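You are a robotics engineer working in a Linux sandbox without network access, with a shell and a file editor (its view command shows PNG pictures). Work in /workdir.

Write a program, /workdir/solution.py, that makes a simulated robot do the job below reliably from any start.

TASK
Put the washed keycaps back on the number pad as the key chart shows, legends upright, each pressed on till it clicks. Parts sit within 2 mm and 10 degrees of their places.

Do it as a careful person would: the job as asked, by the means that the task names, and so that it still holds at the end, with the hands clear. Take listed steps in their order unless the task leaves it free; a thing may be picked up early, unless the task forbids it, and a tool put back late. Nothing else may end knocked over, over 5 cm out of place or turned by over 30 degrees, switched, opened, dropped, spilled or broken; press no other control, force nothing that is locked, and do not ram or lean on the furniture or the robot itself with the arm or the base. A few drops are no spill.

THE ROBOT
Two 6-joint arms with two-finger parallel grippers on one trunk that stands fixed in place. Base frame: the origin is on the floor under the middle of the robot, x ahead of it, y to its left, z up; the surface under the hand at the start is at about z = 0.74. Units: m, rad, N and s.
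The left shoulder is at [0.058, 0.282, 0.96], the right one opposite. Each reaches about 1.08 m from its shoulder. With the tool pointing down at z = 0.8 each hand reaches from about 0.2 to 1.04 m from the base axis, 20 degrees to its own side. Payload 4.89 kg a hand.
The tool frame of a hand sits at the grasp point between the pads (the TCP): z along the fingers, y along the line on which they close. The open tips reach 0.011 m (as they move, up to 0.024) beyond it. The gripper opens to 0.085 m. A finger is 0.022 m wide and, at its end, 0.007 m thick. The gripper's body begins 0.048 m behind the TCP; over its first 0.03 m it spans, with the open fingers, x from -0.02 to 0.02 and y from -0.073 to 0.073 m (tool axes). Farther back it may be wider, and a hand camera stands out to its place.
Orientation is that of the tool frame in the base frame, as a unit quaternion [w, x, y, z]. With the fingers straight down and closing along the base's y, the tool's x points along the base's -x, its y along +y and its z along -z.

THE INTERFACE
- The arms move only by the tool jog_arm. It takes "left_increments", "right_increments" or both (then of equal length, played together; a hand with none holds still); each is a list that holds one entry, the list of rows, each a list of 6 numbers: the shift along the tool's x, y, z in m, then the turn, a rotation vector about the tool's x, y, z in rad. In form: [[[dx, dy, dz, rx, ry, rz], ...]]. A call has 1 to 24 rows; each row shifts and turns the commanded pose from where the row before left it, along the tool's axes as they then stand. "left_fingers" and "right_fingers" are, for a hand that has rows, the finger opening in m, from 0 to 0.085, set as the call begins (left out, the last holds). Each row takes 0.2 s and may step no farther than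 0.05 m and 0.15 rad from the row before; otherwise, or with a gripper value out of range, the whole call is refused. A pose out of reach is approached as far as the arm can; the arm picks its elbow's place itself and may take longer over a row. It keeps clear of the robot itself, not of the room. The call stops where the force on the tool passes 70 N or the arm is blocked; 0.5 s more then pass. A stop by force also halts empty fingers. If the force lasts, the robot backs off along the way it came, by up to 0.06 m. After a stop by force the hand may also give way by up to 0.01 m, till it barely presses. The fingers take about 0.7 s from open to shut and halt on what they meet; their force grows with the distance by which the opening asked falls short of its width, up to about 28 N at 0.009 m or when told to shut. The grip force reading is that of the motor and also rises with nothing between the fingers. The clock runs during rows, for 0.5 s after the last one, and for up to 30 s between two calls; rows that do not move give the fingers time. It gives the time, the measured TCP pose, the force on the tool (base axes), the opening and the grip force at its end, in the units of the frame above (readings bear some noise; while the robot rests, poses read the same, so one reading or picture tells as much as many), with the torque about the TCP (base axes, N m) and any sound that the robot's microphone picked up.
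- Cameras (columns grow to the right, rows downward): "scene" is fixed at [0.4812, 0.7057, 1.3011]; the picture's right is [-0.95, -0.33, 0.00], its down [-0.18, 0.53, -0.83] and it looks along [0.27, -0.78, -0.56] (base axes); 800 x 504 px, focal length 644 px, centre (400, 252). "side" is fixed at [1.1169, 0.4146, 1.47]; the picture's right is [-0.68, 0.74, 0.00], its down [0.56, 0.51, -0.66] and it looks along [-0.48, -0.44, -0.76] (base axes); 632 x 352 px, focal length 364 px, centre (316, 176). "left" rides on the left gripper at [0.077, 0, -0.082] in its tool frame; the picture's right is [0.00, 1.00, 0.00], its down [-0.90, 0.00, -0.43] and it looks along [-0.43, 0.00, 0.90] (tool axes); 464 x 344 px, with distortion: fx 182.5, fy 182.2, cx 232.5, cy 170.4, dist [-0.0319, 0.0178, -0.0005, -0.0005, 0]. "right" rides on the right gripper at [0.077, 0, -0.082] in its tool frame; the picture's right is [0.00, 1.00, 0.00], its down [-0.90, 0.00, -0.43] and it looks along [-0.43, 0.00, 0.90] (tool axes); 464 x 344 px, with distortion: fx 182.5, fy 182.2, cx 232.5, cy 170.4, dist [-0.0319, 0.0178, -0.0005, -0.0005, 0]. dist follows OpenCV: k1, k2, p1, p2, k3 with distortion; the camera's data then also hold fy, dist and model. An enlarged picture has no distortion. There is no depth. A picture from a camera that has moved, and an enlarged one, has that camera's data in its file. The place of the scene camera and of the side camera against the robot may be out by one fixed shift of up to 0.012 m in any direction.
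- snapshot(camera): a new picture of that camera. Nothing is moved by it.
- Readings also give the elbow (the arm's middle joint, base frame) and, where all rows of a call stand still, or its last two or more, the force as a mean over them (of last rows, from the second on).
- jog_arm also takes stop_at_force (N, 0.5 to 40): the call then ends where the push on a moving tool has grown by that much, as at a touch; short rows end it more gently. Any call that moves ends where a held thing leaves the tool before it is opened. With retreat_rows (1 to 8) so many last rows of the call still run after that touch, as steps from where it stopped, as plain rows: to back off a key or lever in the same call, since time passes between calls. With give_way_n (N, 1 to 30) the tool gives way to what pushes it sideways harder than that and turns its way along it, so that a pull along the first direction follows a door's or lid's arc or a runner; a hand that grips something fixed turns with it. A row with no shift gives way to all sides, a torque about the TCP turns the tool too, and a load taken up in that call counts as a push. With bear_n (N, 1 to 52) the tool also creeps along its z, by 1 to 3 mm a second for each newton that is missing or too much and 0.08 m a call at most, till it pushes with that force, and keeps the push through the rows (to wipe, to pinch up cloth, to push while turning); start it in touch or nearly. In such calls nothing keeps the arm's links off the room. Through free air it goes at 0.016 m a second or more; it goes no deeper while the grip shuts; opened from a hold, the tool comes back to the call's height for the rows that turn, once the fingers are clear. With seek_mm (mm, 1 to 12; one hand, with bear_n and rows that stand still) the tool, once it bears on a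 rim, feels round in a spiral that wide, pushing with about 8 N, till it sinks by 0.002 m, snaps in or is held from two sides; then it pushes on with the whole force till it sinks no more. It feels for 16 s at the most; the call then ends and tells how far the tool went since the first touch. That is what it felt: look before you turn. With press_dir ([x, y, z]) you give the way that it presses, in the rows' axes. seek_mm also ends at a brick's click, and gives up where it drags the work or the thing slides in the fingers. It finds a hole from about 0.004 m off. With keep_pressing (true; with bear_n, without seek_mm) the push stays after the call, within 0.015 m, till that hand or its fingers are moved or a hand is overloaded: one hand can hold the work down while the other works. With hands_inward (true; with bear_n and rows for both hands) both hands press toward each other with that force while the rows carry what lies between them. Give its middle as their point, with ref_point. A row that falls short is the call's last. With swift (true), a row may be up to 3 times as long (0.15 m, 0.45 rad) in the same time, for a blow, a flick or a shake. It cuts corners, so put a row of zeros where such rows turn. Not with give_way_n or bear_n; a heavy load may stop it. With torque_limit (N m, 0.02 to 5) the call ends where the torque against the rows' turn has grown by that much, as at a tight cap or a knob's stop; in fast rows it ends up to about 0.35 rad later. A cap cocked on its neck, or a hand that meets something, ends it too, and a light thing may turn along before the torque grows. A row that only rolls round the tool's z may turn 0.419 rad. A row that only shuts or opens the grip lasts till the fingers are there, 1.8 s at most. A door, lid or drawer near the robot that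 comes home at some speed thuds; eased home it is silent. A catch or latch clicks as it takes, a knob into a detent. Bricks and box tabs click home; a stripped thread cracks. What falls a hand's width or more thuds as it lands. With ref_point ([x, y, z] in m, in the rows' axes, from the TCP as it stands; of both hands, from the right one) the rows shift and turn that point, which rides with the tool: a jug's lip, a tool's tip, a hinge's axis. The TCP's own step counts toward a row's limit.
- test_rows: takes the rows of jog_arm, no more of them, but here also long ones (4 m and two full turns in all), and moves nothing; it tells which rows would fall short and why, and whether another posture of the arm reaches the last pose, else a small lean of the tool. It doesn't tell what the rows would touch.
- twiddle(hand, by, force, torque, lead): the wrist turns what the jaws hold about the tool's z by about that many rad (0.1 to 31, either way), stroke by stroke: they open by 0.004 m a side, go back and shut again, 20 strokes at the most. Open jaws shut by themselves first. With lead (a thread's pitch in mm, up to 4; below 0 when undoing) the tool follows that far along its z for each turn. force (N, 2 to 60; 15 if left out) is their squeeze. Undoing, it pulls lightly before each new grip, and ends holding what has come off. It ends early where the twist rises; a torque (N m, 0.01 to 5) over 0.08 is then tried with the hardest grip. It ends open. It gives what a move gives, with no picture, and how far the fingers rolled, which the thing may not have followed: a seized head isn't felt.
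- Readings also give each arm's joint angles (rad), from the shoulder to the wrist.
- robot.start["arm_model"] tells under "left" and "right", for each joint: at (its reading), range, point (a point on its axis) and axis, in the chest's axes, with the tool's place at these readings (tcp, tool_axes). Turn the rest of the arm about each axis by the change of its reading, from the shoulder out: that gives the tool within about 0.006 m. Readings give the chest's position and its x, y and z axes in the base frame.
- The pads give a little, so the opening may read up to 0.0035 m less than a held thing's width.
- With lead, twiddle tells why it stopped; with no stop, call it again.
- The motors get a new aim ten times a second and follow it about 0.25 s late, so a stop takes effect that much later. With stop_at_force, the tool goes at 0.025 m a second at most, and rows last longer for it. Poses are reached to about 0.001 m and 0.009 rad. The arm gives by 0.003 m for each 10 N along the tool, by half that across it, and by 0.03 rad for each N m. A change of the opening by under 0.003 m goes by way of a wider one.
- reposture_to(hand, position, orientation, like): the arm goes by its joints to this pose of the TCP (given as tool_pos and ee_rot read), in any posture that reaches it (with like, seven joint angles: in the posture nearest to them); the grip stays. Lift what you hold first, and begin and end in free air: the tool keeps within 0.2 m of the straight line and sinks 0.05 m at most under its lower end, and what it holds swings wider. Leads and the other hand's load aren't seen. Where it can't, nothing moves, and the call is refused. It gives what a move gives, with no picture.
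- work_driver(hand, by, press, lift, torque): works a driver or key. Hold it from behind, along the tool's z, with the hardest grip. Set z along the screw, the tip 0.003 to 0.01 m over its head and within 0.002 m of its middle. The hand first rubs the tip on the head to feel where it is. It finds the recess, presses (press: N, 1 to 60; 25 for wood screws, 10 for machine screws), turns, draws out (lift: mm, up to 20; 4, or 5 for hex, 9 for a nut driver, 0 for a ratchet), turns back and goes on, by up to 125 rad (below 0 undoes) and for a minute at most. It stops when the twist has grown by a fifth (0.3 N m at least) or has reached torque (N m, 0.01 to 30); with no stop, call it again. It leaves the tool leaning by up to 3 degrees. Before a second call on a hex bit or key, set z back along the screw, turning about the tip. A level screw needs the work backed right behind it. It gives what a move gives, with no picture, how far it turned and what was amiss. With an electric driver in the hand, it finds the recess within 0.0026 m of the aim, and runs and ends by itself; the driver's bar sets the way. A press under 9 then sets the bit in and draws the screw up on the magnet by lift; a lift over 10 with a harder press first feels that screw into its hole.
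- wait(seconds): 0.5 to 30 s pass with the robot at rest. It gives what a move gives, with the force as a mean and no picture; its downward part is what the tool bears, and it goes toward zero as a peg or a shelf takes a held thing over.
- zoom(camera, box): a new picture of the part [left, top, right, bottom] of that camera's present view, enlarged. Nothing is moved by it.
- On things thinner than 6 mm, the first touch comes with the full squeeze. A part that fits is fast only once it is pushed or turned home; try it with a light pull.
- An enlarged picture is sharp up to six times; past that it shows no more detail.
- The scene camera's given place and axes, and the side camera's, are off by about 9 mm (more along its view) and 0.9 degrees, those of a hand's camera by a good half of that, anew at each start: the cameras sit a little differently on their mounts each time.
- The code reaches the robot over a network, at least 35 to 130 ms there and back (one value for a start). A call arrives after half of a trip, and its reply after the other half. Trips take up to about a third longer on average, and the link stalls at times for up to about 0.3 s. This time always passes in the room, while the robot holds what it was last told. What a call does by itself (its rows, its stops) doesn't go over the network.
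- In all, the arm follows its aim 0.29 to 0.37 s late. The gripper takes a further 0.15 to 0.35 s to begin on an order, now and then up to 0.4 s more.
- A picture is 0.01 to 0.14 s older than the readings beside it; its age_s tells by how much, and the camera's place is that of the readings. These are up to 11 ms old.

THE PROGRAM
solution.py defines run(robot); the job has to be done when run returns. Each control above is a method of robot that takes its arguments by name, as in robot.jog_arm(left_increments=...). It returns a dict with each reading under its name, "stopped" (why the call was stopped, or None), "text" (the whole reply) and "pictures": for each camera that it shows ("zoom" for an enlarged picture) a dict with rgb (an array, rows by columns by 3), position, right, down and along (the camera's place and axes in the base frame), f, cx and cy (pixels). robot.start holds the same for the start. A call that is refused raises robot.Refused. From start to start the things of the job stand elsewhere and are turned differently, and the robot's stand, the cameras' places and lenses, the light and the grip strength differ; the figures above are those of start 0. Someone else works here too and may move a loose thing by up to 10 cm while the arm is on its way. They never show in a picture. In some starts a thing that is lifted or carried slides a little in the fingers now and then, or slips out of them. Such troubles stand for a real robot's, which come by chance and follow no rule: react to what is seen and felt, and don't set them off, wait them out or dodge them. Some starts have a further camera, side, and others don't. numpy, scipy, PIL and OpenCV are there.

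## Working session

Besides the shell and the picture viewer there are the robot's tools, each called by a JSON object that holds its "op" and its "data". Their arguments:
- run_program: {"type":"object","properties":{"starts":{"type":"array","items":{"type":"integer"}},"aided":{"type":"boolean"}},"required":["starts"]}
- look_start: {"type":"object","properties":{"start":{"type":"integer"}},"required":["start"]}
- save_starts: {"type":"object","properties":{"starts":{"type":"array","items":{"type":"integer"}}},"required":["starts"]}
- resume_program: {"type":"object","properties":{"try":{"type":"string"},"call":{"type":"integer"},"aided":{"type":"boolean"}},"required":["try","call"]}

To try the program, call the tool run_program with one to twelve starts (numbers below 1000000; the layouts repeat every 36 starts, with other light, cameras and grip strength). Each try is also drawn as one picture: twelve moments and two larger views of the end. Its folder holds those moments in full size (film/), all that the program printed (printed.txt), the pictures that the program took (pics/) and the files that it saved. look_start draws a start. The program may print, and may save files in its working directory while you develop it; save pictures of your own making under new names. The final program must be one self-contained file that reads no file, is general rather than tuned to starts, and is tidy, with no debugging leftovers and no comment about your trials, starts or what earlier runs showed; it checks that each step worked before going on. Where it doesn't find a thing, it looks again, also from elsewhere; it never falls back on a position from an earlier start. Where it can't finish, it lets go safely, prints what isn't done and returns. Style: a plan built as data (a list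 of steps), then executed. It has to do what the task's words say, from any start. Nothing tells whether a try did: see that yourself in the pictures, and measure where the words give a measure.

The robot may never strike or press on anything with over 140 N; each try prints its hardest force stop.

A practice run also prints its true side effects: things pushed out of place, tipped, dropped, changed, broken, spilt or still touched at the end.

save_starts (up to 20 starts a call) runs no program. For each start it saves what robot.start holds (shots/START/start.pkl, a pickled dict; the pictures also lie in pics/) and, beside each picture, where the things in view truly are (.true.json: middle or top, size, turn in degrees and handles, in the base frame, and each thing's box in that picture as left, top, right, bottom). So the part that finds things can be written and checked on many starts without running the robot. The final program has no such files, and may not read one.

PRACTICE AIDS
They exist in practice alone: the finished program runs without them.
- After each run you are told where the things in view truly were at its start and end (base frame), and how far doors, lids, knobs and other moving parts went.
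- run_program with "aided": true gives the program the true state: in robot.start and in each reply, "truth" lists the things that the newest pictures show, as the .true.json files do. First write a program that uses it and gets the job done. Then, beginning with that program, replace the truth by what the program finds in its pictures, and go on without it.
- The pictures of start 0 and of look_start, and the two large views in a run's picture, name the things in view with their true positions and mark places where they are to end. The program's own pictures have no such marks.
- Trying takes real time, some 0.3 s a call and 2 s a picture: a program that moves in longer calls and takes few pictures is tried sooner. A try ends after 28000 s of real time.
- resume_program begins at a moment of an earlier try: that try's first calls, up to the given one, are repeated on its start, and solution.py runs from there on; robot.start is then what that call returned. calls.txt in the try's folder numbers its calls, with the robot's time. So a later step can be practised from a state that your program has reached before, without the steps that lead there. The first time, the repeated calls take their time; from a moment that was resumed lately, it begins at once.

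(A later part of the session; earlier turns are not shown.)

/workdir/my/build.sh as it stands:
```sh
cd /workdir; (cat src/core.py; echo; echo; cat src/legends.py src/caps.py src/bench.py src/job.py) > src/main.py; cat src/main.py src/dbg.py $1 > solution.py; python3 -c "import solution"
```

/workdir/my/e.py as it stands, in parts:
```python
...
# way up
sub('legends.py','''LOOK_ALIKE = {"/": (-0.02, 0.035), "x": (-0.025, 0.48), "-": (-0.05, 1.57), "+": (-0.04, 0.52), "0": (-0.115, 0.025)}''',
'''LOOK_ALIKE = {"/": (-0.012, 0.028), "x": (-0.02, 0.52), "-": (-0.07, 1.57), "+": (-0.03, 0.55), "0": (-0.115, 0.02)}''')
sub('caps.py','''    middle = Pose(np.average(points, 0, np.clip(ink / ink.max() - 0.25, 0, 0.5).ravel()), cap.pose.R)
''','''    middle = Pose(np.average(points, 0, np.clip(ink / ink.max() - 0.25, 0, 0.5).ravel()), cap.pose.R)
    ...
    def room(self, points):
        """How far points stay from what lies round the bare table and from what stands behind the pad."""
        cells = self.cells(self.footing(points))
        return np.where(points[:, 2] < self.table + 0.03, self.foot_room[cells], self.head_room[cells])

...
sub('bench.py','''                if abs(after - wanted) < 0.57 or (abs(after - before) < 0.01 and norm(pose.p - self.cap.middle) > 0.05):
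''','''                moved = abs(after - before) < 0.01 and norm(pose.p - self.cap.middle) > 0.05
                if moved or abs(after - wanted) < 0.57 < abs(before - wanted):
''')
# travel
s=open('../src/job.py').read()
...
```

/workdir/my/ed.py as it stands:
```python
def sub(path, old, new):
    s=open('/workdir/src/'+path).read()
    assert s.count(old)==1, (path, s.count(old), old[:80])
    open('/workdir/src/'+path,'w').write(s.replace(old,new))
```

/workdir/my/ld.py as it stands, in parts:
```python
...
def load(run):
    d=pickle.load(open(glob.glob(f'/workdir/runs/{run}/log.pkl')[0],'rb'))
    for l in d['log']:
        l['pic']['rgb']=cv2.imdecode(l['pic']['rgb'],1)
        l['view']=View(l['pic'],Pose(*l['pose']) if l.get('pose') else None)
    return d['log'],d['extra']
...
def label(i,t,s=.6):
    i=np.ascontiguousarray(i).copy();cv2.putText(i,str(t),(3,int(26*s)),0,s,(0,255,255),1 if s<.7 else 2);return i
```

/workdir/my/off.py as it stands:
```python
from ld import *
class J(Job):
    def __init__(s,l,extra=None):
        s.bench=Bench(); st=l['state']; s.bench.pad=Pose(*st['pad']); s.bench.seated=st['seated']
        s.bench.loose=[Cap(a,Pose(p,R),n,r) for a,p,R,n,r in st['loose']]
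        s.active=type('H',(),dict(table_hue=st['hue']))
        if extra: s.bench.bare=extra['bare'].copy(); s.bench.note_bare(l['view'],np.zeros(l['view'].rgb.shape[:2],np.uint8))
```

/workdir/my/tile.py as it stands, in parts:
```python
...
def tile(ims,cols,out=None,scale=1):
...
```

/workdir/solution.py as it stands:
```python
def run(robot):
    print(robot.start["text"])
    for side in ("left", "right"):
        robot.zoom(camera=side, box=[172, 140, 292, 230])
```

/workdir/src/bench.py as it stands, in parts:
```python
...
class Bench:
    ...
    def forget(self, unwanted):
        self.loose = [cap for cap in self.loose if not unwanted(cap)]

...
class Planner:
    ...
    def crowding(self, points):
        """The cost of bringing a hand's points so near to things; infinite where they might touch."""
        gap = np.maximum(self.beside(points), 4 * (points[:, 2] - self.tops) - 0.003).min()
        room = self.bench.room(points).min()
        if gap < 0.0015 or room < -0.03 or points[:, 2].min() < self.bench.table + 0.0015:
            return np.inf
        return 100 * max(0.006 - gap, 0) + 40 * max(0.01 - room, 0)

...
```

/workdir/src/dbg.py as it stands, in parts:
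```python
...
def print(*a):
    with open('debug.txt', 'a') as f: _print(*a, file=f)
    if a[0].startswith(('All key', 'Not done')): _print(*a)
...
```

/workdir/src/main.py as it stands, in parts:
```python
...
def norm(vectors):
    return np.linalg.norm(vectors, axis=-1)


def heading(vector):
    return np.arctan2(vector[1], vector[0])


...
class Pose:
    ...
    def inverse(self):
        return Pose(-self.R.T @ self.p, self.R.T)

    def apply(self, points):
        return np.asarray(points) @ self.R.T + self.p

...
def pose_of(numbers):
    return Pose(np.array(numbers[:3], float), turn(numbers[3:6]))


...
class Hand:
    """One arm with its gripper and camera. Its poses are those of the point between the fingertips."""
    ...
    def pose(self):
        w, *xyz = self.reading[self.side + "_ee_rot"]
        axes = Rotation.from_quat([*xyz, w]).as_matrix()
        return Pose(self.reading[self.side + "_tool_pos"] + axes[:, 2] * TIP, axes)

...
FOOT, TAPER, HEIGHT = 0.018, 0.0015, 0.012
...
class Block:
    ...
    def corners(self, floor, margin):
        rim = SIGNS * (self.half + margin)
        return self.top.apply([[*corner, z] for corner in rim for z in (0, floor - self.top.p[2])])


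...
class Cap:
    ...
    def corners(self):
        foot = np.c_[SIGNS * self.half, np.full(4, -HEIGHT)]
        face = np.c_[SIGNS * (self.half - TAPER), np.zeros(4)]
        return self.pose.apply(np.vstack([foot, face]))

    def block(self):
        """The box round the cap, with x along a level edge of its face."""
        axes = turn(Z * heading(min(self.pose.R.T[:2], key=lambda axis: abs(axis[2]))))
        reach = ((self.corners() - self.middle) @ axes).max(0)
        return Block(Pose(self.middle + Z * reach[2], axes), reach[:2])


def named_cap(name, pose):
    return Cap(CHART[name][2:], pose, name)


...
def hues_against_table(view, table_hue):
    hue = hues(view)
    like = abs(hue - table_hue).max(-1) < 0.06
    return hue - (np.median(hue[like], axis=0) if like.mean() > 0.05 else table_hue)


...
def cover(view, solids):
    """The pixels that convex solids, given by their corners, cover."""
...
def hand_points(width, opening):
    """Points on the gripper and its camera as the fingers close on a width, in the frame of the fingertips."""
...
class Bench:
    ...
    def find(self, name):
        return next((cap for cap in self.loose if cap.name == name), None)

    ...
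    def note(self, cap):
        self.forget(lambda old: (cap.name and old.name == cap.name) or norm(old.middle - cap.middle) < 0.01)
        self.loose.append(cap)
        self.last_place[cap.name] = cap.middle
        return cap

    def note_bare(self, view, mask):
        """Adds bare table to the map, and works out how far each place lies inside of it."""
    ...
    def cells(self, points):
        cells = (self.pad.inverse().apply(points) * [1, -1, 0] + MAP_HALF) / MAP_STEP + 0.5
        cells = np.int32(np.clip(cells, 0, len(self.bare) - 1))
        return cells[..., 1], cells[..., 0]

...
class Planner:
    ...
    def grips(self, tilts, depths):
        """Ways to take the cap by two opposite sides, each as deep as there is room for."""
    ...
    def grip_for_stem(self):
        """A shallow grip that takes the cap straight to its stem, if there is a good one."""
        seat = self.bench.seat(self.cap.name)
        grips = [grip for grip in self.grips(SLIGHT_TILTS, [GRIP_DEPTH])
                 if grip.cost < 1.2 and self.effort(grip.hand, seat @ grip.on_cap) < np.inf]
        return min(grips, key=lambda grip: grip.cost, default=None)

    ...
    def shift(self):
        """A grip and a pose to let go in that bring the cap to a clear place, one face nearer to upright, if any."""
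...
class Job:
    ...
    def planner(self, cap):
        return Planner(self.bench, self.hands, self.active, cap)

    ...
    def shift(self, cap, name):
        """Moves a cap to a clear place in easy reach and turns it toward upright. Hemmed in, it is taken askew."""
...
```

```bash
cd /workdir/my; python3 - <<'E'
s=open('e.py').read()
s=s.replace("sub('legends.py'","sub('caps.py'").replace('"-": (-0.07, 1.57), "+": (-0.03, 0.55)','"-": (-0.09, 1.57), "+": (-0.04, 0.57)')
a=s.index("''','''                moved = abs"); b=s.index("# travel")
s=s[:a]+"""''','''                if abs(after - wanted) < 0.57 or abs(after - before) < 0.01:
''')
sub('bench.py','''        for _ in range(count):
            best = costs.argmin()''','''        costs[norm(points - self.cap.middle) < 0.04] = np.inf
        for _ in range(count):
            best = costs.argmin()''')
sub('job.py','''                self.bench.seated.add(name)
''','''                self.bench.seated.add(name)
                self.bench.grips_tried.clear()
''')
"""+s[b:]
open('e.py','w').write(s)
E
python3 e.py && sh build.sh; grep -n "room_map" ../src/main.py
cat > t12.py <<'E'
from off import *
import json
NAMES = dict(zip("num lock,divide,times,minus,one,two,three,four,five,six,seven,eight,nine,plus,enter,zero".split(","), "Num / x - 1 2 3 4 5 6 7 8 9 + Enter 0".split()))
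def bench_of(s):
    runs=sorted(glob.glob(f'/workdir/runs/*_start{s}/log.pkl'))
    for r in runs[::-1]:
        log,extra=load(r.split('/')[-2])
        L=[l for l in log if 'survey' in l.get('stack',[]) and 'look_down' in l['stack'] and 'state' in l]
        if len(L)>=6: break
    else: return None
    after=[l for l in log if l['n']>L[-1]['n'] and 'scan' not in l['stack']][0]
    j=J(after); b=j.bench
    T={}
    for f in glob.glob(f'../shots/{s}/pics/*.true.json'):
        for t in json.load(open(f))['things']: T[NAMES[t['name'][:-7]]]=t
    for n,t in T.items(): b.note(named_cap(n,pose_of([*t['centre'][:2],b.table+HEIGHT,0,0,np.radians(t['yaw'])])))
    for l in L:
        v=l['view']; m=np.uint8(abs(hues_against_table(v,l['state']['hue'])).max(-1)<.08)
        b.note_bare(v,m|cover(v,[cap.block().corners(b.table, 0.005) for cap in b.loose if cap.name]))
    st=pickle.load(open(f'/workdir/shots/{s}/start.pkl','rb')); R=type('R',(),dict(start=st))
    j.arms=[Hand(R,x) for x in ('left','right')]; j.hands=[h for h in j.arms if norm((h.shoulder-b.pad.p)[:2])<1]; j.active=j.hands[0]
    return j
if __name__=='__main__':
  ims=[]
  for s in range(36):
    j=bench_of(s)
    if not j: print(s,'none'); continue
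    b=j.bench
    im=np.zeros(b.bare.shape+(3,),'u1'); im[b.bare]=120; im[b.surroundings>0]+=np.uint8([90,0,0]); im[b.head_room<-.015]+=np.uint8([0,0,130])
    out=[]
    for cap in b.loose:
        if not cap.name: continue
        g=j.planner(cap).grip_for_stem(); col=(0,255,0)
        if not g:
            w=j.planner(cap).shift(); col=(0,255,255) if w else (0,0,255)
            out.append((cap.name,(b.pad.inverse().apply(cap.middle)[:2]*1e3).round().tolist(),w and round(w[0].cost,1),w and round(b.room((cap.pose@w[0].on_cap).apply(hand_points(w[0].width,w[0].opening))).min()*1e3)))
        r,c=b.cells(cap.middle); cv2.circle(im,(int(c),int(r)),4,col,-1)
    print(s,out,flush=True)
    ims.append(label(im[110:440,90:540],s))
  tile(ims,6,'o.png',.55)
E
python3 t12.py | sed 's/np.float64//g'
```

```text
0 []
1 [('9', [148.0, 111.0], (1.8), 5)]
2 []
3 []
4 [('5', [36.0, 114.0], (3.4), -11), ('9', [276.0, -25.0], (0.8), 26)]
5 []
6 [('3', [-8.0, -82.0], (3.0), 120)]
7 [('Num', [239.0, -65.0], (0.8), 56), ('/', [-41.0, 119.0], (1.9), 39), ('4', [58.0, 108.0], (2.3), 31)]
8 [('x', [223.0, 147.0], (2.5), -13)]
9 []
10 [('2', [200.0, 103.0], (1.3), 9)]
11 [('Num', [153.0, 32.0], (0.8), 100), ('4', [50.0, 120.0], (2.5), 51), ('+', [-39.0, 109.0], (1.8), 73)]
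12 []
13 [('Num', [229.0, 4.0], (0.8), 74), ('/', [168.0, 47.0], (1.3), 92), ('x', [225.0, 174.0], (3.1), -2), ('-', [138.0, 99.0], (2.0), 71), ('+', [11.0, 134.0], (2.5), 9)]
14 []
15 [('8', [113.0, 137.0], (1.9), 15)]
16 [('Num', [189.0, 74.0], (0.8), 19)]
17 []
18 [('Enter', [-176.0, -113.0], (3.3), 52)]
19 [('1', [10.0, 86.0], None, None)]
20 []
21 [('-', [-120.0, 150.0], (1.7), 5), ('2', [-7.0, 155.0], (2.2), 3), ('Enter', [54.0, 135.0], (1.9), 43)]
22 []
23 [('+', [33.0, -148.0], (3.0), 50)]
24 [('+', [32.0, -147.0], (3.0), 58)]
25 []
26 []
27 [('4', [75.0, 138.0], (1.9), 29)]
28 [('2', [270.0, 81.0], (2.0), -7), ('5', [73.0, 100.0], (1.9), 71), ('8', [-6.0, -83.0], (3.0), 120)]
29 [('Del', [73.0, 109.0], (2.6), 47), ('x', [240.0, 47.0], (0.8), 38), ('5', [161.0, 37.0], (1.3), 79), ('8', [120.0, 45.0], (1.3), 84), ('9', [-16.0, 116.0], (1.8), 55), ('+', [-186.0, 164.0], None, None)]
30 []
31 []
32 [('Num', [203.0, 56.0], (1.3), 60), ('2', [122.0, 70.0], (1.6), 55), ('9', [-61.0, 134.0], (1.9), 25), ('Enter', [-125.0, 134.0], (1.9), 9)]
33 [('3', [-198.0, 207.0], (2.5), -5)]
34 [('4', [58.0, 117.0], (1.6), 23)]
35 []
```

View /workdir/my/o.png

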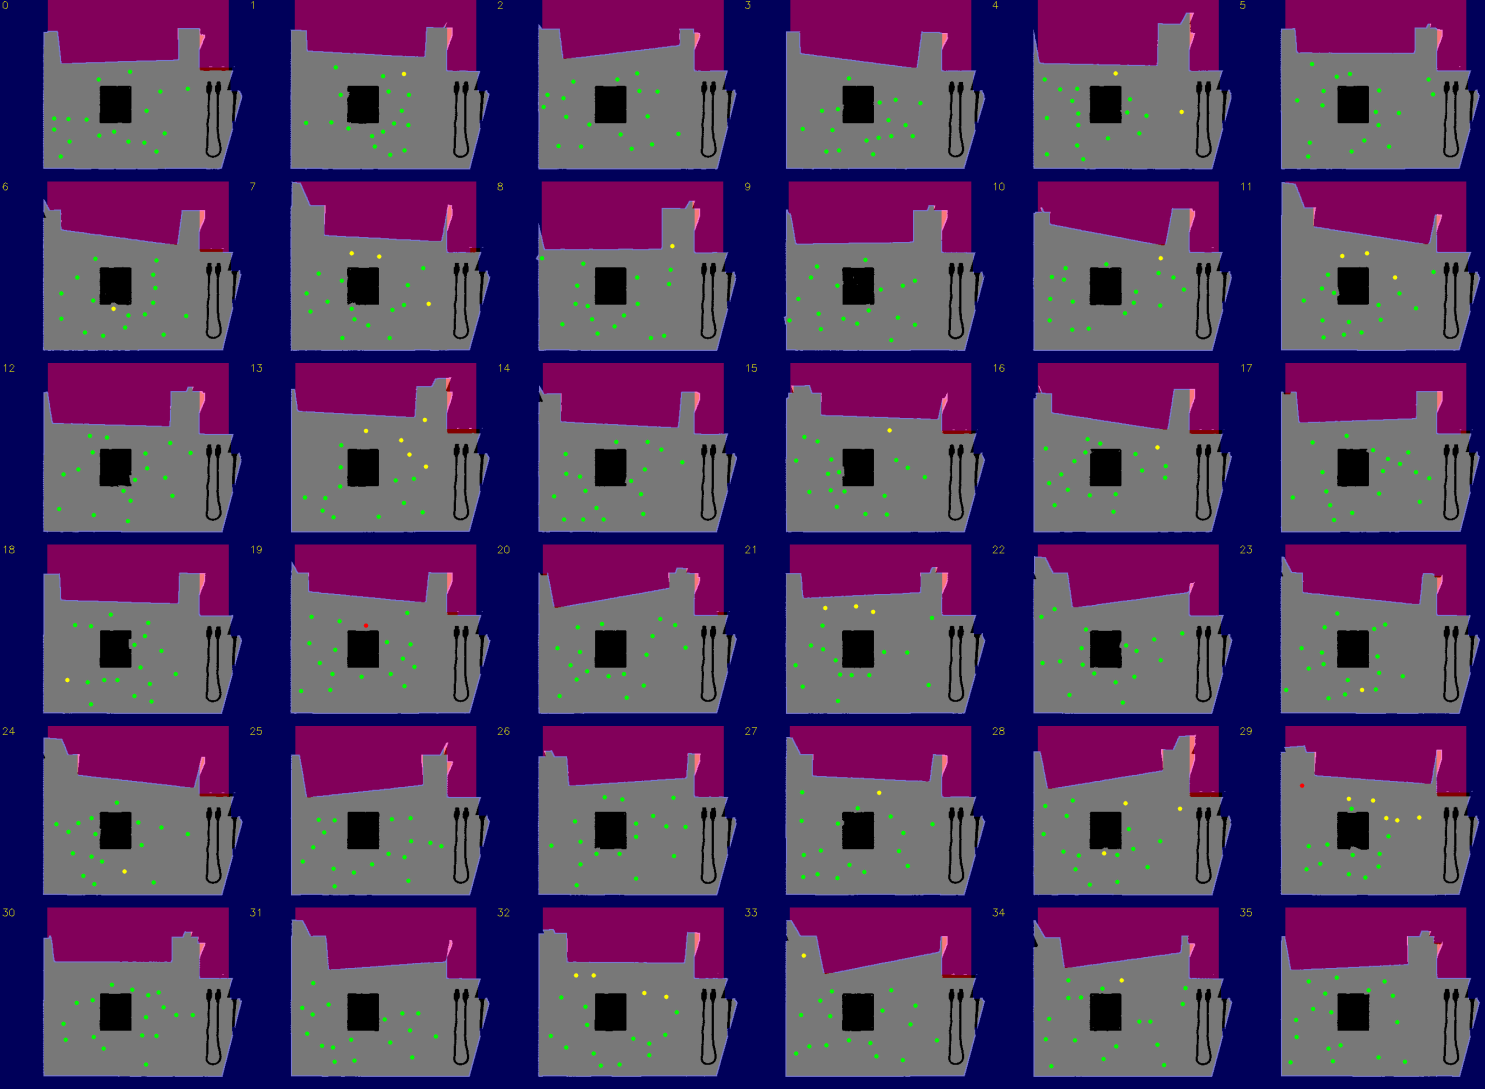

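```bash
cd /workdir/my; cat > t13.py <<'E'
from t12 import *
for s,n in ((29,'+'),(19,'1'),(4,'5'),(8,'x'),(28,'2'),(33,'3'),(13,'x')):
    j=bench_of(s); b=j.bench; cap=b.find(n)
    print(s,n,'yaw',np.degrees(heading(cap.pose.R[:,0])).round(),cap.middle)
    for c in (cap,b.note(replace(cap,name=None,rough=True))):
        b.note(c); P=j.planner(c)
        G=sorted(P.grips(ALL_TILTS[3:-3] if c.rough else ALL_TILTS,ALL_DEPTHS),key=lambda g:g.cost)
        for g in G[:3]:
            p=c.pose@g.on_cap; pts=hand_points(g.width,g.opening); r=b.room(p.apply(pts))
            print('  ',c.rough,g.hand.side,'cost %.1f tilt %.2f yaw %.0f w %.0f bite %.0f room %.0f'%(g.cost,np.arcsin(p.R[2,0]),np.degrees(heading(p.R[:,0])),g.width*1e3,bite(c,p),r.min()*1e3),pts[r.argmin()])
E
python3 t13.py; grep -E "grasp.* \+ at|rough" ../runs/028_start29/debug.txt | cut -c1-170
```

```text
29 + yaw -167.0 [1.034 0.276 0.746]
   True left cost 4.5 tilt -0.38 yaw 180 w 40 bite 1 room 32 [-0.012  -0.0421 -0.02  ]
   True left cost 4.5 tilt -0.38 yaw 180 w 40 bite 0 room 36 [-0.012  -0.0421 -0.02  ]
   True left cost 4.8 tilt -0.38 yaw -167 w 37 bite 0 room 26 [-0.012  -0.0405 -0.02  ]
19 1 yaw -135.0 [0.906  0.03   0.7457]
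   True left cost 1.7 tilt -0.13 yaw 180 w 25 bite 174 room 69 [-0.022  -0.0537 -0.05  ]
   True left cost 1.7 tilt 0.13 yaw -0 w 25 bite 174 room 63 [ 0.094  0.024 -0.094]
   True left cost 2.0 tilt -0.13 yaw 180 w 25 bite 148 room 65 [-0.022  -0.0537 -0.05  ]
4 5 yaw -58.0 [0.984 0.054 0.746]
   False left cost 3.3 tilt -0.64 yaw -148 w 18 bite 57 room 3 [-0.012 -0.031 -0.02 ]
   False left cost 3.3 tilt 0.64 yaw 32 w 18 bite 57 room 3 [ 0.012  0.031 -0.02 ]
   False left cost 3.4 tilt -0.51 yaw 122 w 18 bite 65 room -11 [ 0.    0.05 -0.05]
   True left cost 2.4 tilt -0.38 yaw -180 w 25 bite 131 room 15 [-0.0125 -0.0239 -0.028 ]
   True left cost 2.4 tilt 0.38 yaw 0 w 25 bite 131 room 15 [ 0.0125  0.0239 -0.028 ]
   True left cost 2.7 tilt -0.38 yaw -180 w 25 bite 133 room 11 [-0.0125 -0.0239 -0.028 ]
8 x yaw 143.0 [ 0.967  -0.133   0.7455]
   False right cost 2.5 tilt -0.26 yaw -127 w 18 bite 113 room -13 [ 0.024 -0.073 -0.09 ]
   False right cost 2.7 tilt -0.26 yaw -127 w 18 bite 121 room -9 [ 0.024 -0.073 -0.09 ]
   False right cost 2.7 tilt 0.26 yaw 53 w 18 bite 113 room -17 [ 0.094  0.024 -0.094]
   True right cost 2.9 tilt -0.26 yaw -127 w 18 bite 113 room -13 [ 0.024 -0.073 -0.09 ]
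   True right cost 3.0 tilt -0.26 yaw -127 w 18 bite 121 room -9 [ 0.024 -0.073 -0.09 ]
   True right cost 3.1 tilt 0.26 yaw 53 w 18 bite 113 room -17 [ 0.094  0.024 -0.094]
28 2 yaw 24.0 [ 0.951 -0.18   0.746]
   False right cost 2.0 tilt -0.13 yaw -156 w 18 bite 128 room -7 [-0.022 -0.05  -0.05 ]
   False right cost 2.0 tilt -0.26 yaw -156 w 18 bite 113 room 1 [-0.022 -0.05  -0.05 ]
   False right cost 2.0 tilt -0.38 yaw -156 w 18 bite 98 room 17 [-0.013 -0.033 -0.035]
   True right cost 1.8 tilt -0.13 yaw -180 w 24 bite 169 room 13 [-0.022  -0.0529 -0.05  ]
   True right cost 2.1 tilt -0.13 yaw -180 w 24 bite 124 room 17 [-0.022  -0.0529 -0.05  ]
   True right cost 2.1 tilt -0.26 yaw -180 w 24 bite 147 room 19 [-0.022  -0.0529 -0.05  ]
33 3 yaw 170.0 [1.027  0.238  0.7459]
   False left cost 2.5 tilt -0.38 yaw 170 w 18 bite 98 room -5 [-0.024 -0.073 -0.09 ]
   False left cost 2.6 tilt -0.38 yaw 170 w 18 bite 60 room 1 [-0.024 -0.073 -0.09 ]
   False left cost 2.8 tilt -0.51 yaw 170 w 18 bite 65 room 2 [-0.023  -0.0615 -0.07  ]
   True left cost 2.9 tilt -0.38 yaw 170 w 18 bite 98 room -5 [-0.024 -0.073 -0.09 ]
   True left cost 2.9 tilt -0.38 yaw 170 w 18 bite 60 room 1 [-0.024 -0.073 -0.09 ]
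   True left cost 3.1 tilt -0.26 yaw 170 w 18 bite 50 room -7 [-0.024 -0.073 -0.09 ]
13 x yaw -5.0 [ 1.044  -0.135   0.7461]
   False right cost 3.1 tilt -0.51 yaw 175 w 18 bite 65 room -2 [-0.012  0.031 -0.02 ]
   False right cost 3.1 tilt 0.51 yaw -5 w 18 bite 65 room -2 [ 0.012 -0.031 -0.02 ]
   False right cost 3.4 tilt -0.51 yaw 175 w 18 bite 65 room -1 [-0.012  0.028 -0.02 ]
   True right cost 3.4 tilt -0.51 yaw 180 w 19 bite 71 room 1 [-0.012   0.0317 -0.02  ]
   True right cost 3.5 tilt -0.51 yaw 175 w 18 bite 65 room -2 [-0.012  0.031 -0.02 ]
   True right cost 3.5 tilt 0.51 yaw -5 w 18 bite 65 room -2 [ 0.012 -0.031 -0.02 ]
   246 fallen_on_pad None rough [20. 21.] at [0.893 0.064 0.776] lean 0 | true-est [ 0.1 -1.  -7.5] yaw -100 tilt 155
   250 grasp left cost 1.9 tilt -0.00 w 0.0181 F 4.0 held [-8.6  0.  -9.4] None rough [20. 21.] at [0.893 0.063 0.776] lean 0 | true-est [ 0.1 -0.2 -7.5] yaw -95 tilt 155
   335 fallen_on_pad None rough [15. 21.] at [0.858 0.11  0.776] lean 0 | true-est [-0.  -0.  -1.5] yaw 95 tilt 89
   341 grasp left cost 1.2 tilt -0.00 w 0.0121 F 4.8 held [  1.2  -0.  -10.2] None rough [15. 21.] at [0.859 0.11  0.776] lean 0 | true-est [-0.6 -0.3 -1.5] yaw 88 tilt 9
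   641 grasp left cost 1.9 tilt -0.38 w 0.0350 F 5.3 held [-1.7 -0.  -5.4] + at [1.036 0.27  0.746] lean 0 | true-est [0.8 0.2 0. ] yaw 1 tilt 0
   658 grasp left cost 0.0 tilt -0.00 w 0.0345 F 3.1 held [-0.2  0.  -4.9] + at [0.821 0.289 0.746] lean 0 | true-est [-0.   0.4  0. ] yaw -0 tilt 0
```

```bash
cd /workdir/my; cat > e.py <<'E'
from ed import sub
sub('bench.py','+ 40 * max(0.01 - room, 0)','+ 80 * max(0.007 - room, 0)')
E
python3 e.py; sh build.sh; cat > t13.py <<'E'
from t12 import *
j=bench_of(29); b=j.bench
print([(c.name,c.half,c.middle) for c in b.loose if not c.name])
b.forget(lambda c: not c.name)
print(j.planner(b.find('+')).shift()[0].cost)
log,extra=load('028_start29')
ims=[label(bgr(l['view'].rgb),l['n']) for l in log if 'survey' in l['stack']]
tile(ims[-18:],6,'o.png',.5)
E
python3 t13.py
```

```text
[(None, array([0.0257, 0.0083]), array([ 0.9975, -0.2387,  0.746 ])), (None, array([0.0131, 0.0097]), array([1.0375, 0.2658, 0.746 ]))]
1.8940880265552993
```

```bash
cd /workdir; sh my/build.sh src/exp8.py
```

```text
(no output)
```

{"op": "run_program", "data": {"starts": [27,30,32,33,4,8,13,19,28,29], "aided": true}}

```text
start 27: the program ran to its end; ended at 1201 s after 618 calls; force stops 0; side effects: none; picture: runs/030_start27/film.png
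truly, at the start (base frame, m): num lock keycap middle [0.746, -0.107, 0.746], turned 68.0 degrees; divide keycap middle [0.96, 0.245, 0.746], turned -2.0 degrees; times keycap middle [0.669, 0.018, 0.746], turned -129.0 degrees; minus keycap middle [0.661, 0.189, 0.746], turned 103.0 degrees; one keycap middle [0.732, 0.239, 0.746], turned 45.0 degrees; two keycap middle [0.871, -0.078, 0.746], turned -173.0 degrees; three keycap middle [0.695, 0.073, 0.746], turned 25.0 degrees; four keycap middle [0.958, -0.035, 0.746], turned 3.0 degrees; five keycap middle [0.856, 0.247, 0.746], turned -73.0 degrees; six keycap middle [0.845, 0.115, 0.746], turned 43.0 degrees; seven keycap middle [0.692, -0.139, 0.746], turned 84.0 degrees; eight keycap middle [0.647, 0.116, 0.746], turned 36.0 degrees; nine keycap middle [0.844, -0.229, 0.746], turned -77.0 degrees; plus keycap middle [0.652, 0.24, 0.746], turned -25.0 degrees; enter keycap middle [0.748, 0.176, 0.746], turned 160.0 degrees; zero keycap middle [0.812, -0.124, 0.746], turned -57.0 degrees
truly, at the end (base frame, m): num lock keycap middle [0.858, 0.069, 0.771], turned -93.0 degrees; divide keycap middle [0.858, 0.05, 0.771], turned -91.0 degrees; times keycap middle [0.859, 0.031, 0.771], turned -89.0 degrees; minus keycap middle [0.859, 0.012, 0.771], turned -90.0 degrees; one keycap middle [0.801, 0.069, 0.771], turned -89.0 degrees; two keycap middle [0.801, 0.05, 0.771], turned -89.0 degrees; three keycap middle [0.801, 0.031, 0.771], turned -90.0 degrees; four keycap middle [0.82, 0.069, 0.771], turned -91.0 degrees; five keycap middle [0.82, 0.05, 0.771], turned -89.0 degrees; six keycap middle [0.82, 0.031, 0.771], turned -90.0 degrees; seven keycap middle [0.839, 0.069, 0.771], turned -89.0 degrees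; eight keycap middle [0.839, 0.05, 0.771], turned -90.0 degrees; nine keycap middle [0.839, 0.031, 0.771], turned -91.0 degrees; plus keycap middle [0.83, 0.012, 0.771], turned -90.0 degrees; enter keycap middle [0.792, 0.012, 0.771], turned -86.0 degrees; zero keycap middle [0.782, 0.059, 0.771], turned -89.0 degrees
All keycaps are clicked on.

start 30: the program ran to its end; ended at 1663 s after 805 calls; force stops 0; side effects: none; picture: runs/030_start30/film.png
truly, at the start (base frame, m): num lock keycap middle [0.63, -0.07, 0.746], turned 68.0 degrees; divide keycap middle [0.687, 0.083, 0.746], turned 163.0 degrees; times keycap middle [0.81, -0.179, 0.746], turned -154.0 degrees; minus keycap middle [0.719, 0.222, 0.746], turned -71.0 degrees; one keycap middle [0.883, -0.078, 0.746], turned 2.0 degrees; two keycap middle [0.73, 0.12, 0.746], turned 43.0 degrees; three keycap middle [0.778, 0.23, 0.746], turned 11.0 degrees; four keycap middle [0.734, -0.108, 0.746], turned -43.0 degrees; five keycap middle [0.919, 0.054, 0.746], turned 42.0 degrees; six keycap middle [0.901, -0.02, 0.746], turned -13.0 degrees; seven keycap middle [0.838, -0.133, 0.746], turned -179.0 degrees; eight keycap middle [0.892, -0.116, 0.746], turned -88.0 degrees; nine keycap middle [0.854, 0.183, 0.746], turned -135.0 degrees; plus keycap middle [0.802, -0.07, 0.746], turned -106.0 degrees; enter keycap middle [0.736, -0.056, 0.746], turned 134.0 degrees; zero keycap middle [0.81, -0.239, 0.746], turned -62.0 degrees
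truly, at the end (base frame, m): num lock keycap middle [0.859, 0.068, 0.771], turned -89.0 degrees; divide keycap middle [0.859, 0.049, 0.771], turned -89.0 degrees; times keycap middle [0.859, 0.03, 0.771], turned -89.0 degrees; minus keycap middle [0.859, 0.011, 0.771], turned -89.0 degrees; one keycap middle [0.801, 0.068, 0.771], turned -90.0 degrees; two keycap middle [0.801, 0.049, 0.771], turned -90.0 degrees; three keycap middle [0.801, 0.03, 0.771], turned -89.0 degrees; four keycap middle [0.82, 0.068, 0.771], turned -89.0 degrees; five keycap middle [0.82, 0.049, 0.771], turned -88.0 degrees; six keycap middle [0.821, 0.03, 0.771], turned -90.0 degrees; seven keycap middle [0.84, 0.068, 0.771], turned -88.0 degrees; eight keycap middle [0.84, 0.049, 0.771], turned -90.0 degrees; nine keycap middle [0.84, 0.03, 0.771], turned -90.0 degrees; plus keycap middle [0.83, 0.011, 0.771], turned -90.0 degrees; enter keycap middle [0.792, 0.011, 0.771], turned -90.0 degrees; zero keycap middle [0.782, 0.059, 0.771], turned -90.0 degrees
All keycaps are clicked on.

start 32: the program ran to its end; ended at 1402 s after 691 calls; force stops 0; side effects: none; picture: runs/030_start32/film.png
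truly, at the start (base frame, m): num lock keycap middle [0.926, -0.113, 0.746], turned -137.0 degrees; divide keycap middle [0.824, 0.175, 0.746], turned 16.0 degrees; times keycap middle [0.757, -0.051, 0.746], turned 54.0 degrees; minus keycap middle [0.789, -0.109, 0.746], turned 9.0 degrees; one keycap middle [0.924, 0.269, 0.746], turned 165.0 degrees; two keycap middle [0.94, -0.032, 0.746], turned 138.0 degrees; three keycap middle [0.72, 0.151, 0.746], turned -17.0 degrees; four keycap middle [0.677, 0.126, 0.746], turned 118.0 degrees; five keycap middle [0.774, 0.007, 0.746], turned -132.0 degrees; six keycap middle [0.68, 0.058, 0.746], turned 2.0 degrees; seven keycap middle [0.714, -0.05, 0.746], turned -142.0 degrees; eight keycap middle [0.783, 0.308, 0.746], turned 134.0 degrees; nine keycap middle [1.004, 0.151, 0.746], turned 106.0 degrees; plus keycap middle [0.741, 0.252, 0.746], turned -103.0 degrees; enter keycap middle [1.004, 0.215, 0.746], turned 23.0 degrees; zero keycap middle [0.89, 0.182, 0.746], turned 152.0 degrees
truly, at the end (base frame, m): num lock keycap middle [0.909, 0.118, 0.771], turned -90.0 degrees; divide keycap middle [0.909, 0.099, 0.771], turned -90.0 degrees; times keycap middle [0.909, 0.08, 0.771], turned -90.0 degrees; minus keycap middle [0.908, 0.061, 0.771], turned -90.0 degrees; one keycap middle [0.851, 0.118, 0.771], turned -92.0 degrees; two keycap middle [0.851, 0.099, 0.771], turned -88.0 degrees; three keycap middle [0.851, 0.08, 0.771], turned -90.0 degrees; four keycap middle [0.871, 0.118, 0.771], turned -93.0 degrees; five keycap middle [0.87, 0.099, 0.771], turned -90.0 degrees; six keycap middle [0.87, 0.08, 0.771], turned -90.0 degrees; seven keycap middle [0.89, 0.118, 0.771], turned -91.0 degrees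; eight keycap middle [0.89, 0.099, 0.771], turned -90.0 degrees; nine keycap middle [0.889, 0.08, 0.771], turned -90.0 degrees; plus keycap middle [0.88, 0.061, 0.771], turned -90.0 degrees; enter keycap middle [0.842, 0.061, 0.771], turned -90.0 degrees; zero keycap middle [0.832, 0.109, 0.771], turned -90.0 degrees
All keycaps are clicked on.

start 33: the program ran to its end; ended at 1089 s after 578 calls; force stops 0; side effects: none; picture: runs/030_start33/film.png
truly, at the start (base frame, m): num lock keycap middle [0.776, -0.15, 0.746], turned -69.0 degrees; divide keycap middle [0.897, 0.135, 0.746], turned -109.0 degrees; times keycap middle [0.825, -0.048, 0.746], turned 52.0 degrees; minus keycap middle [0.806, 0.142, 0.746], turned -42.0 degrees; one keycap middle [0.659, -0.026, 0.746], turned 53.0 degrees; two keycap middle [0.843, -0.168, 0.746], turned -85.0 degrees; three keycap middle [1.027, 0.238, 0.746], turned 170.0 degrees; four keycap middle [0.696, 0.219, 0.746], turned 19.0 degrees; five keycap middle [0.708, -0.003, 0.746], turned -78.0 degrees; six keycap middle [0.67, 0.267, 0.746], turned 15.0 degrees; seven keycap middle [0.863, 0.178, 0.746], turned -32.0 degrees; eight keycap middle [0.646, -0.121, 0.746], turned -56.0 degrees; nine keycap middle [0.811, 0.247, 0.746], turned -119.0 degrees; plus keycap middle [0.701, 0.156, 0.746], turned -124.0 degrees; enter keycap middle [0.717, 0.073, 0.746], turned -157.0 degrees; zero keycap middle [0.718, -0.247, 0.746], turned 9.0 degrees
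truly, at the end (base frame, m): num lock keycap middle [0.858, 0.068, 0.771], turned -91.0 degrees; divide keycap middle [0.858, 0.049, 0.771], turned -87.0 degrees; times keycap middle [0.858, 0.03, 0.771], turned -91.0 degrees; minus keycap middle [0.858, 0.011, 0.771], turned -91.0 degrees; one keycap middle [0.801, 0.069, 0.771], turned -90.0 degrees; two keycap middle [0.801, 0.049, 0.771], turned -90.0 degrees; three keycap middle [0.801, 0.03, 0.771], turned -90.0 degrees; four keycap middle [0.82, 0.068, 0.771], turned -90.0 degrees; five keycap middle [0.82, 0.049, 0.771], turned -84.0 degrees; six keycap middle [0.82, 0.03, 0.771], turned -90.0 degrees; seven keycap middle [0.839, 0.068, 0.771], turned -90.0 degrees; eight keycap middle [0.839, 0.049, 0.771], turned -90.0 degrees; nine keycap middle [0.839, 0.03, 0.771], turned -90.0 degrees; plus keycap middle [0.829, 0.011, 0.771], turned -91.0 degrees; enter keycap middle [0.791, 0.011, 0.771], turned -90.0 degrees; zero keycap middle [0.782, 0.059, 0.771], turned -90.0 degrees
All keycaps are clicked on.

start 4: the program ran to its end; ended at 814 s after 440 calls; force stops 0; side effects: none; picture: runs/030_start4/film.png
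truly, at the start (base frame, m): num lock keycap middle [0.766, -0.033, 0.746], turned 164.0 degrees; divide keycap middle [0.689, 0.304, 0.746], turned 128.0 degrees; times keycap middle [0.89, 0.002, 0.746], turned -162.0 degrees; minus keycap middle [0.843, 0.012, 0.746], turned 140.0 degrees; one keycap middle [0.822, 0.305, 0.746], turned 17.0 degrees; two keycap middle [0.748, 0.082, 0.746], turned -160.0 degrees; three keycap middle [0.672, 0.171, 0.746], turned -103.0 degrees; four keycap middle [0.795, 0.19, 0.746], turned 12.0 degrees; five keycap middle [0.984, 0.054, 0.746], turned -58.0 degrees; six keycap middle [0.831, -0.058, 0.746], turned 163.0 degrees; seven keycap middle [0.927, 0.195, 0.746], turned 175.0 degrees; eight keycap middle [0.837, 0.191, 0.746], turned -12.0 degrees; nine keycap middle [0.845, -0.186, 0.746], turned 30.0 degrees; plus keycap middle [0.883, 0.213, 0.746], turned 157.0 degrees; enter keycap middle [0.962, 0.313, 0.746], turned -10.0 degrees; zero keycap middle [0.721, 0.193, 0.746], turned -13.0 degrees
truly, at the end (base frame, m): num lock keycap middle [0.908, 0.119, 0.771], turned -90.0 degrees; divide keycap middle [0.908, 0.099, 0.771], turned -92.0 degrees; times keycap middle [0.908, 0.08, 0.771], turned -91.0 degrees; minus keycap middle [0.908, 0.061, 0.771], turned -90.0 degrees; one keycap middle [0.851, 0.119, 0.771], turned -89.0 degrees; two keycap middle [0.851, 0.099, 0.771], turned -91.0 degrees; three keycap middle [0.851, 0.08, 0.771], turned -90.0 degrees; four keycap middle [0.87, 0.119, 0.771], turned -90.0 degrees; five keycap middle [0.87, 0.099, 0.771], turned -91.0 degrees; six keycap middle [0.87, 0.08, 0.771], turned -90.0 degrees; seven keycap middle [0.889, 0.119, 0.771], turned -91.0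 degrees; eight keycap middle [0.889, 0.099, 0.771], turned -90.0 degrees; nine keycap middle [0.889, 0.08, 0.771], turned -90.0 degrees; plus keycap middle [0.88, 0.061, 0.771], turned -93.0 degrees; enter keycap middle [0.842, 0.061, 0.771], turned -90.0 degrees; zero keycap middle [0.832, 0.109, 0.771], turned -89.0 degrees
All keycaps are clicked on.

start 8: the program ran to its end; ended at 1091 s after 580 calls; force stops 0; side effects: none; picture: runs/030_start8/film.png
truly, at the start (base frame, m): num lock keycap middle [0.713, 0.041, 0.746], turned 153.0 degrees; divide keycap middle [0.674, 0.076, 0.746], turned -108.0 degrees; times keycap middle [0.967, -0.133, 0.746], turned 143.0 degrees; minus keycap middle [0.755, 0.218, 0.746], turned 42.0 degrees; one keycap middle [0.681, 0.266, 0.746], turned -5.0 degrees; two keycap middle [0.853, -0.006, 0.746], turned 159.0 degrees; three keycap middle [0.922, 0.34, 0.746], turned 60.0 degrees; four keycap middle [0.647, 0.138, 0.746], turned -68.0 degrees; five keycap middle [0.748, 0.173, 0.746], turned 62.0 degrees; six keycap middle [0.821, 0.212, 0.746], turned 84.0 degrees; seven keycap middle [0.829, -0.122, 0.746], turned 46.0 degrees; eight keycap middle [0.881, -0.127, 0.746], turned 153.0 degrees; nine keycap middle [0.633, -0.056, 0.746], turned 16.0 degrees; plus keycap middle [0.757, -0.009, 0.746], turned -26.0 degrees; enter keycap middle [0.699, 0.158, 0.746], turned 83.0 degrees; zero keycap middle [0.641, -0.104, 0.746], turned 157.0 degrees
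truly, at the end (base frame, m): num lock keycap middle [0.859, 0.118, 0.771], turned -90.0 degrees; divide keycap middle [0.859, 0.099, 0.771], turned -90.0 degrees; times keycap middle [0.859, 0.08, 0.771], turned -90.0 degrees; minus keycap middle [0.858, 0.061, 0.771], turned -90.0 degrees; one keycap middle [0.801, 0.119, 0.771], turned -90.0 degrees; two keycap middle [0.801, 0.099, 0.771], turned -90.0 degrees; three keycap middle [0.801, 0.08, 0.771], turned -90.0 degrees; four keycap middle [0.821, 0.119, 0.771], turned -89.0 degrees; five keycap middle [0.82, 0.099, 0.771], turned -90.0 degrees; six keycap middle [0.82, 0.08, 0.771], turned -92.0 degrees; seven keycap middle [0.84, 0.118, 0.771], turned -90.0 degrees; eight keycap middle [0.84, 0.099, 0.771], turned -89.0 degrees; nine keycap middle [0.839, 0.08, 0.771], turned -91.0 degrees; plus keycap middle [0.83, 0.061, 0.771], turned -90.0 degrees; enter keycap middle [0.792, 0.061, 0.771], turned -90.0 degrees; zero keycap middle [0.782, 0.109, 0.771], turned -91.0 degrees
All keycaps are clicked on.

start 13: the program ran to its end; ended at 1585 s after 763 calls; force stops 0; side effects: none; picture: runs/030_start13/film.png
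truly, at the start (base frame, m): num lock keycap middle [0.874, -0.139, 0.746], turned -6.0 degrees; divide keycap middle [0.917, -0.078, 0.746], turned -69.0 degrees; times keycap middle [1.044, -0.135, 0.746], turned -5.0 degrees; minus keycap middle [0.969, -0.048, 0.746], turned -2.0 degrees; one keycap middle [0.741, -0.057, 0.746], turned -48.0 degrees; two keycap middle [0.691, 0.199, 0.746], turned -37.0 degrees; three keycap middle [0.802, 0.175, 0.746], turned 179.0 degrees; four keycap middle [0.763, 0.302, 0.746], turned 172.0 degrees; five keycap middle [0.76, 0.228, 0.746], turned -171.0 degrees; six keycap middle [0.953, 0.17, 0.746], turned 97.0 degrees; seven keycap middle [0.708, -0.125, 0.746], turned 57.0 degrees; eight keycap middle [0.873, 0.172, 0.746], turned -118.0 degrees; nine keycap middle [0.83, -0.094, 0.746], turned -12.0 degrees; plus keycap middle [1.004, 0.079, 0.746], turned -59.0 degrees; enter keycap middle [0.823, -0.027, 0.746], turned 169.0 degrees; zero keycap middle [0.715, 0.238, 0.746], turned 10.0 degrees
truly, at the end (base frame, m): num lock keycap middle [0.908, 0.118, 0.771], turned -88.0 degrees; divide keycap middle [0.908, 0.099, 0.771], turned -90.0 degrees; times keycap middle [0.908, 0.08, 0.771], turned -90.0 degrees; minus keycap middle [0.908, 0.061, 0.771], turned -90.0 degrees; one keycap middle [0.851, 0.118, 0.771], turned -90.0 degrees; two keycap middle [0.851, 0.099, 0.771], turned -89.0 degrees; three keycap middle [0.851, 0.08, 0.771], turned -91.0 degrees; four keycap middle [0.87, 0.118, 0.771], turned -90.0 degrees; five keycap middle [0.87, 0.099, 0.771], turned -91.0 degrees; six keycap middle [0.87, 0.08, 0.771], turned -90.0 degrees; seven keycap middle [0.889, 0.118, 0.771], turned -90.0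 degrees; eight keycap middle [0.889, 0.099, 0.771], turned -91.0 degrees; nine keycap middle [0.889, 0.08, 0.771], turned -90.0 degrees; plus keycap middle [0.88, 0.061, 0.771], turned -88.0 degrees; enter keycap middle [0.842, 0.061, 0.771], turned -90.0 degrees; zero keycap middle [0.832, 0.109, 0.771], turned -90.0 degrees
All keycaps are clicked on.

start 19: the program ran to its end; ended at 1670 s after 781 calls; force stops 0; side effects: none; picture: runs/030_start19/film.png
truly, at the start (base frame, m): num lock keycap middle [0.72, 0.046, 0.746], turned -115.0 degrees; divide keycap middle [0.939, 0.228, 0.746], turned -22.0 degrees; times keycap middle [0.755, -0.146, 0.746], turned -172.0 degrees; minus keycap middle [0.819, 0.141, 0.746], turned -45.0 degrees; one keycap middle [0.906, 0.03, 0.746], turned -135.0 degrees; two keycap middle [0.843, 0.235, 0.746], turned 123.0 degrees; three keycap middle [0.786, -0.104, 0.746], turned 122.0 degrees; four keycap middle [0.731, 0.152, 0.746], turned -118.0 degrees; five keycap middle [0.672, 0.161, 0.746], turned 113.0 degrees; six keycap middle [0.73, -0.06, 0.746], turned -23.0 degrees; seven keycap middle [0.846, -0.046, 0.746], turned 143.0 degrees; eight keycap middle [0.922, 0.125, 0.746], turned 120.0 degrees; nine keycap middle [0.686, -0.11, 0.746], turned 104.0 degrees; plus keycap middle [0.837, -0.132, 0.746], turned 19.0 degrees; enter keycap middle [0.771, 0.198, 0.746], turned -125.0 degrees; zero keycap middle [0.952, -0.12, 0.746], turned -95.0 degrees
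truly, at the end (base frame, m): num lock keycap middle [0.859, 0.069, 0.771], turned -90.0 degrees; divide keycap middle [0.859, 0.05, 0.771], turned -90.0 degrees; times keycap middle [0.859, 0.031, 0.771], turned -90.0 degrees; minus keycap middle [0.859, 0.012, 0.771], turned -90.0 degrees; one keycap middle [0.801, 0.069, 0.771], turned -92.0 degrees; two keycap middle [0.801, 0.05, 0.771], turned -90.0 degrees; three keycap middle [0.801, 0.031, 0.771], turned -92.0 degrees; four keycap middle [0.82, 0.069, 0.771], turned -90.0 degrees; five keycap middle [0.82, 0.05, 0.771], turned -91.0 degrees; six keycap middle [0.82, 0.031, 0.771], turned -90.0 degrees; seven keycap middle [0.84, 0.069, 0.771], turned -90.0 degrees; eight keycap middle [0.84, 0.05, 0.771], turned -90.0 degrees; nine keycap middle [0.84, 0.031, 0.771], turned -88.0 degrees; plus keycap middle [0.83, 0.012, 0.771], turned -87.0 degrees; enter keycap middle [0.792, 0.012, 0.771], turned -91.0 degrees; zero keycap middle [0.782, 0.059, 0.771], turned -90.0 degrees
All keycaps are clicked on.

start 28: the program ran to its end; ended at 1114 s after 595 calls; force stops 0; side effects: none; picture: runs/030_start28/film.png
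truly, at the start (base frame, m): num lock keycap middle [0.833, -0.109, 0.746], turned -159.0 degrees; divide keycap middle [0.729, 0.2, 0.746], turned -34.0 degrees; times keycap middle [0.738, -0.063, 0.746], turned -133.0 degrees; minus keycap middle [0.98, 0.209, 0.746], turned 18.0 degrees; one keycap middle [0.857, 0.315, 0.746], turned -144.0 degrees; two keycap middle [0.951, -0.18, 0.746], turned 24.0 degrees; three keycap middle [0.876, 0.005, 0.746], turned -167.0 degrees; four keycap middle [0.684, 0.047, 0.746], turned -4.0 degrees; five keycap middle [0.97, 0.017, 0.746], turned -14.0 degrees; six keycap middle [0.782, 0.048, 0.746], turned -155.0 degrees; seven keycap middle [0.804, -0.01, 0.746], turned -66.0 degrees; eight keycap middle [0.787, 0.096, 0.746], turned -58.0 degrees; nine keycap middle [0.779, 0.187, 0.746], turned -26.0 degrees; plus keycap middle [0.959, 0.309, 0.746], turned 10.0 degrees; enter keycap middle [0.924, 0.232, 0.746], turned -127.0 degrees; zero keycap middle [0.673, 0.147, 0.746], turned -84.0 degrees
truly, at the end (base frame, m): num lock keycap middle [0.908, 0.118, 0.771], turned -90.0 degrees; divide keycap middle [0.908, 0.099, 0.771], turned -89.0 degrees; times keycap middle [0.908, 0.08, 0.771], turned -89.0 degrees; minus keycap middle [0.908, 0.061, 0.771], turned -90.0 degrees; one keycap middle [0.851, 0.118, 0.771], turned -90.0 degrees; two keycap middle [0.851, 0.099, 0.771], turned -90.0 degrees; three keycap middle [0.851, 0.08, 0.771], turned -90.0 degrees; four keycap middle [0.87, 0.118, 0.771], turned -92.0 degrees; five keycap middle [0.87, 0.099, 0.771], turned -90.0 degrees; six keycap middle [0.87, 0.08, 0.771], turned -91.0 degrees; seven keycap middle [0.889, 0.118, 0.771], turned -90.0 degrees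; eight keycap middle [0.889, 0.099, 0.771], turned -90.0 degrees; nine keycap middle [0.889, 0.08, 0.771], turned -90.0 degrees; plus keycap middle [0.88, 0.061, 0.771], turned -90.0 degrees; enter keycap middle [0.842, 0.061, 0.771], turned -90.0 degrees; zero keycap middle [0.832, 0.109, 0.771], turned -90.0 degrees
All keycaps are clicked on.

start 29: the program ran to its end; ended at 1227 s after 634 calls; force stops 0; side effects: none; picture: runs/030_start29/film.png
truly, at the start (base frame, m): num lock keycap middle [0.95, 0.096, 0.746], turned -1.0 degrees; divide keycap middle [0.82, 0.184, 0.746], turned -136.0 degrees; times keycap middle [0.917, -0.15, 0.746], turned 40.0 degrees; minus keycap middle [0.739, -0.001, 0.746], turned 133.0 degrees; one keycap middle [0.712, 0.106, 0.746], turned -178.0 degrees; two keycap middle [0.814, 0.252, 0.746], turned 170.0 degrees; three keycap middle [0.786, -0.006, 0.746], turned 50.0 degrees; four keycap middle [0.751, 0.211, 0.746], turned -175.0 degrees; five keycap middle [0.907, -0.071, 0.746], turned -126.0 degrees; six keycap middle [0.85, -0.038, 0.746], turned -110.0 degrees; seven keycap middle [0.7, 0.046, 0.746], turned 23.0 degrees; eight keycap middle [0.915, -0.03, 0.746], turned -151.0 degrees; nine keycap middle [0.986, 0.106, 0.746], turned -90.0 degrees; plus keycap middle [1.034, 0.276, 0.746], turned -167.0 degrees; enter keycap middle [0.731, 0.26, 0.746], turned 98.0 degrees; zero keycap middle [0.782, 0.092, 0.746], turned -21.0 degrees
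truly, at the end (base frame, m): num lock keycap middle [0.908, 0.118, 0.771], turned -85.0 degrees; divide keycap middle [0.908, 0.099, 0.771], turned -89.0 degrees; times keycap middle [0.908, 0.08, 0.771], turned -90.0 degrees; minus keycap middle [0.908, 0.061, 0.771], turned -90.0 degrees; one keycap middle [0.851, 0.118, 0.771], turned -90.0 degrees; two keycap middle [0.851, 0.099, 0.771], turned -90.0 degrees; three keycap middle [0.851, 0.08, 0.771], turned -89.0 degrees; four keycap middle [0.87, 0.118, 0.771], turned -96.0 degrees; five keycap middle [0.87, 0.099, 0.771], turned -96.0 degrees; six keycap middle [0.87, 0.08, 0.771], turned -90.0 degrees; seven keycap middle [0.889, 0.118, 0.771], turned -90.0 degrees; eight keycap middle [0.889, 0.099, 0.771], turned -91.0 degrees; nine keycap middle [0.889, 0.08, 0.771], turned -90.0 degrees; plus keycap middle [0.88, 0.061, 0.771], turned -90.0 degrees; enter keycap middle [0.842, 0.061, 0.771], turned -91.0 degrees; zero keycap middle [0.832, 0.109, 0.771], turned -90.0 degrees
All keycaps are clicked on.
```

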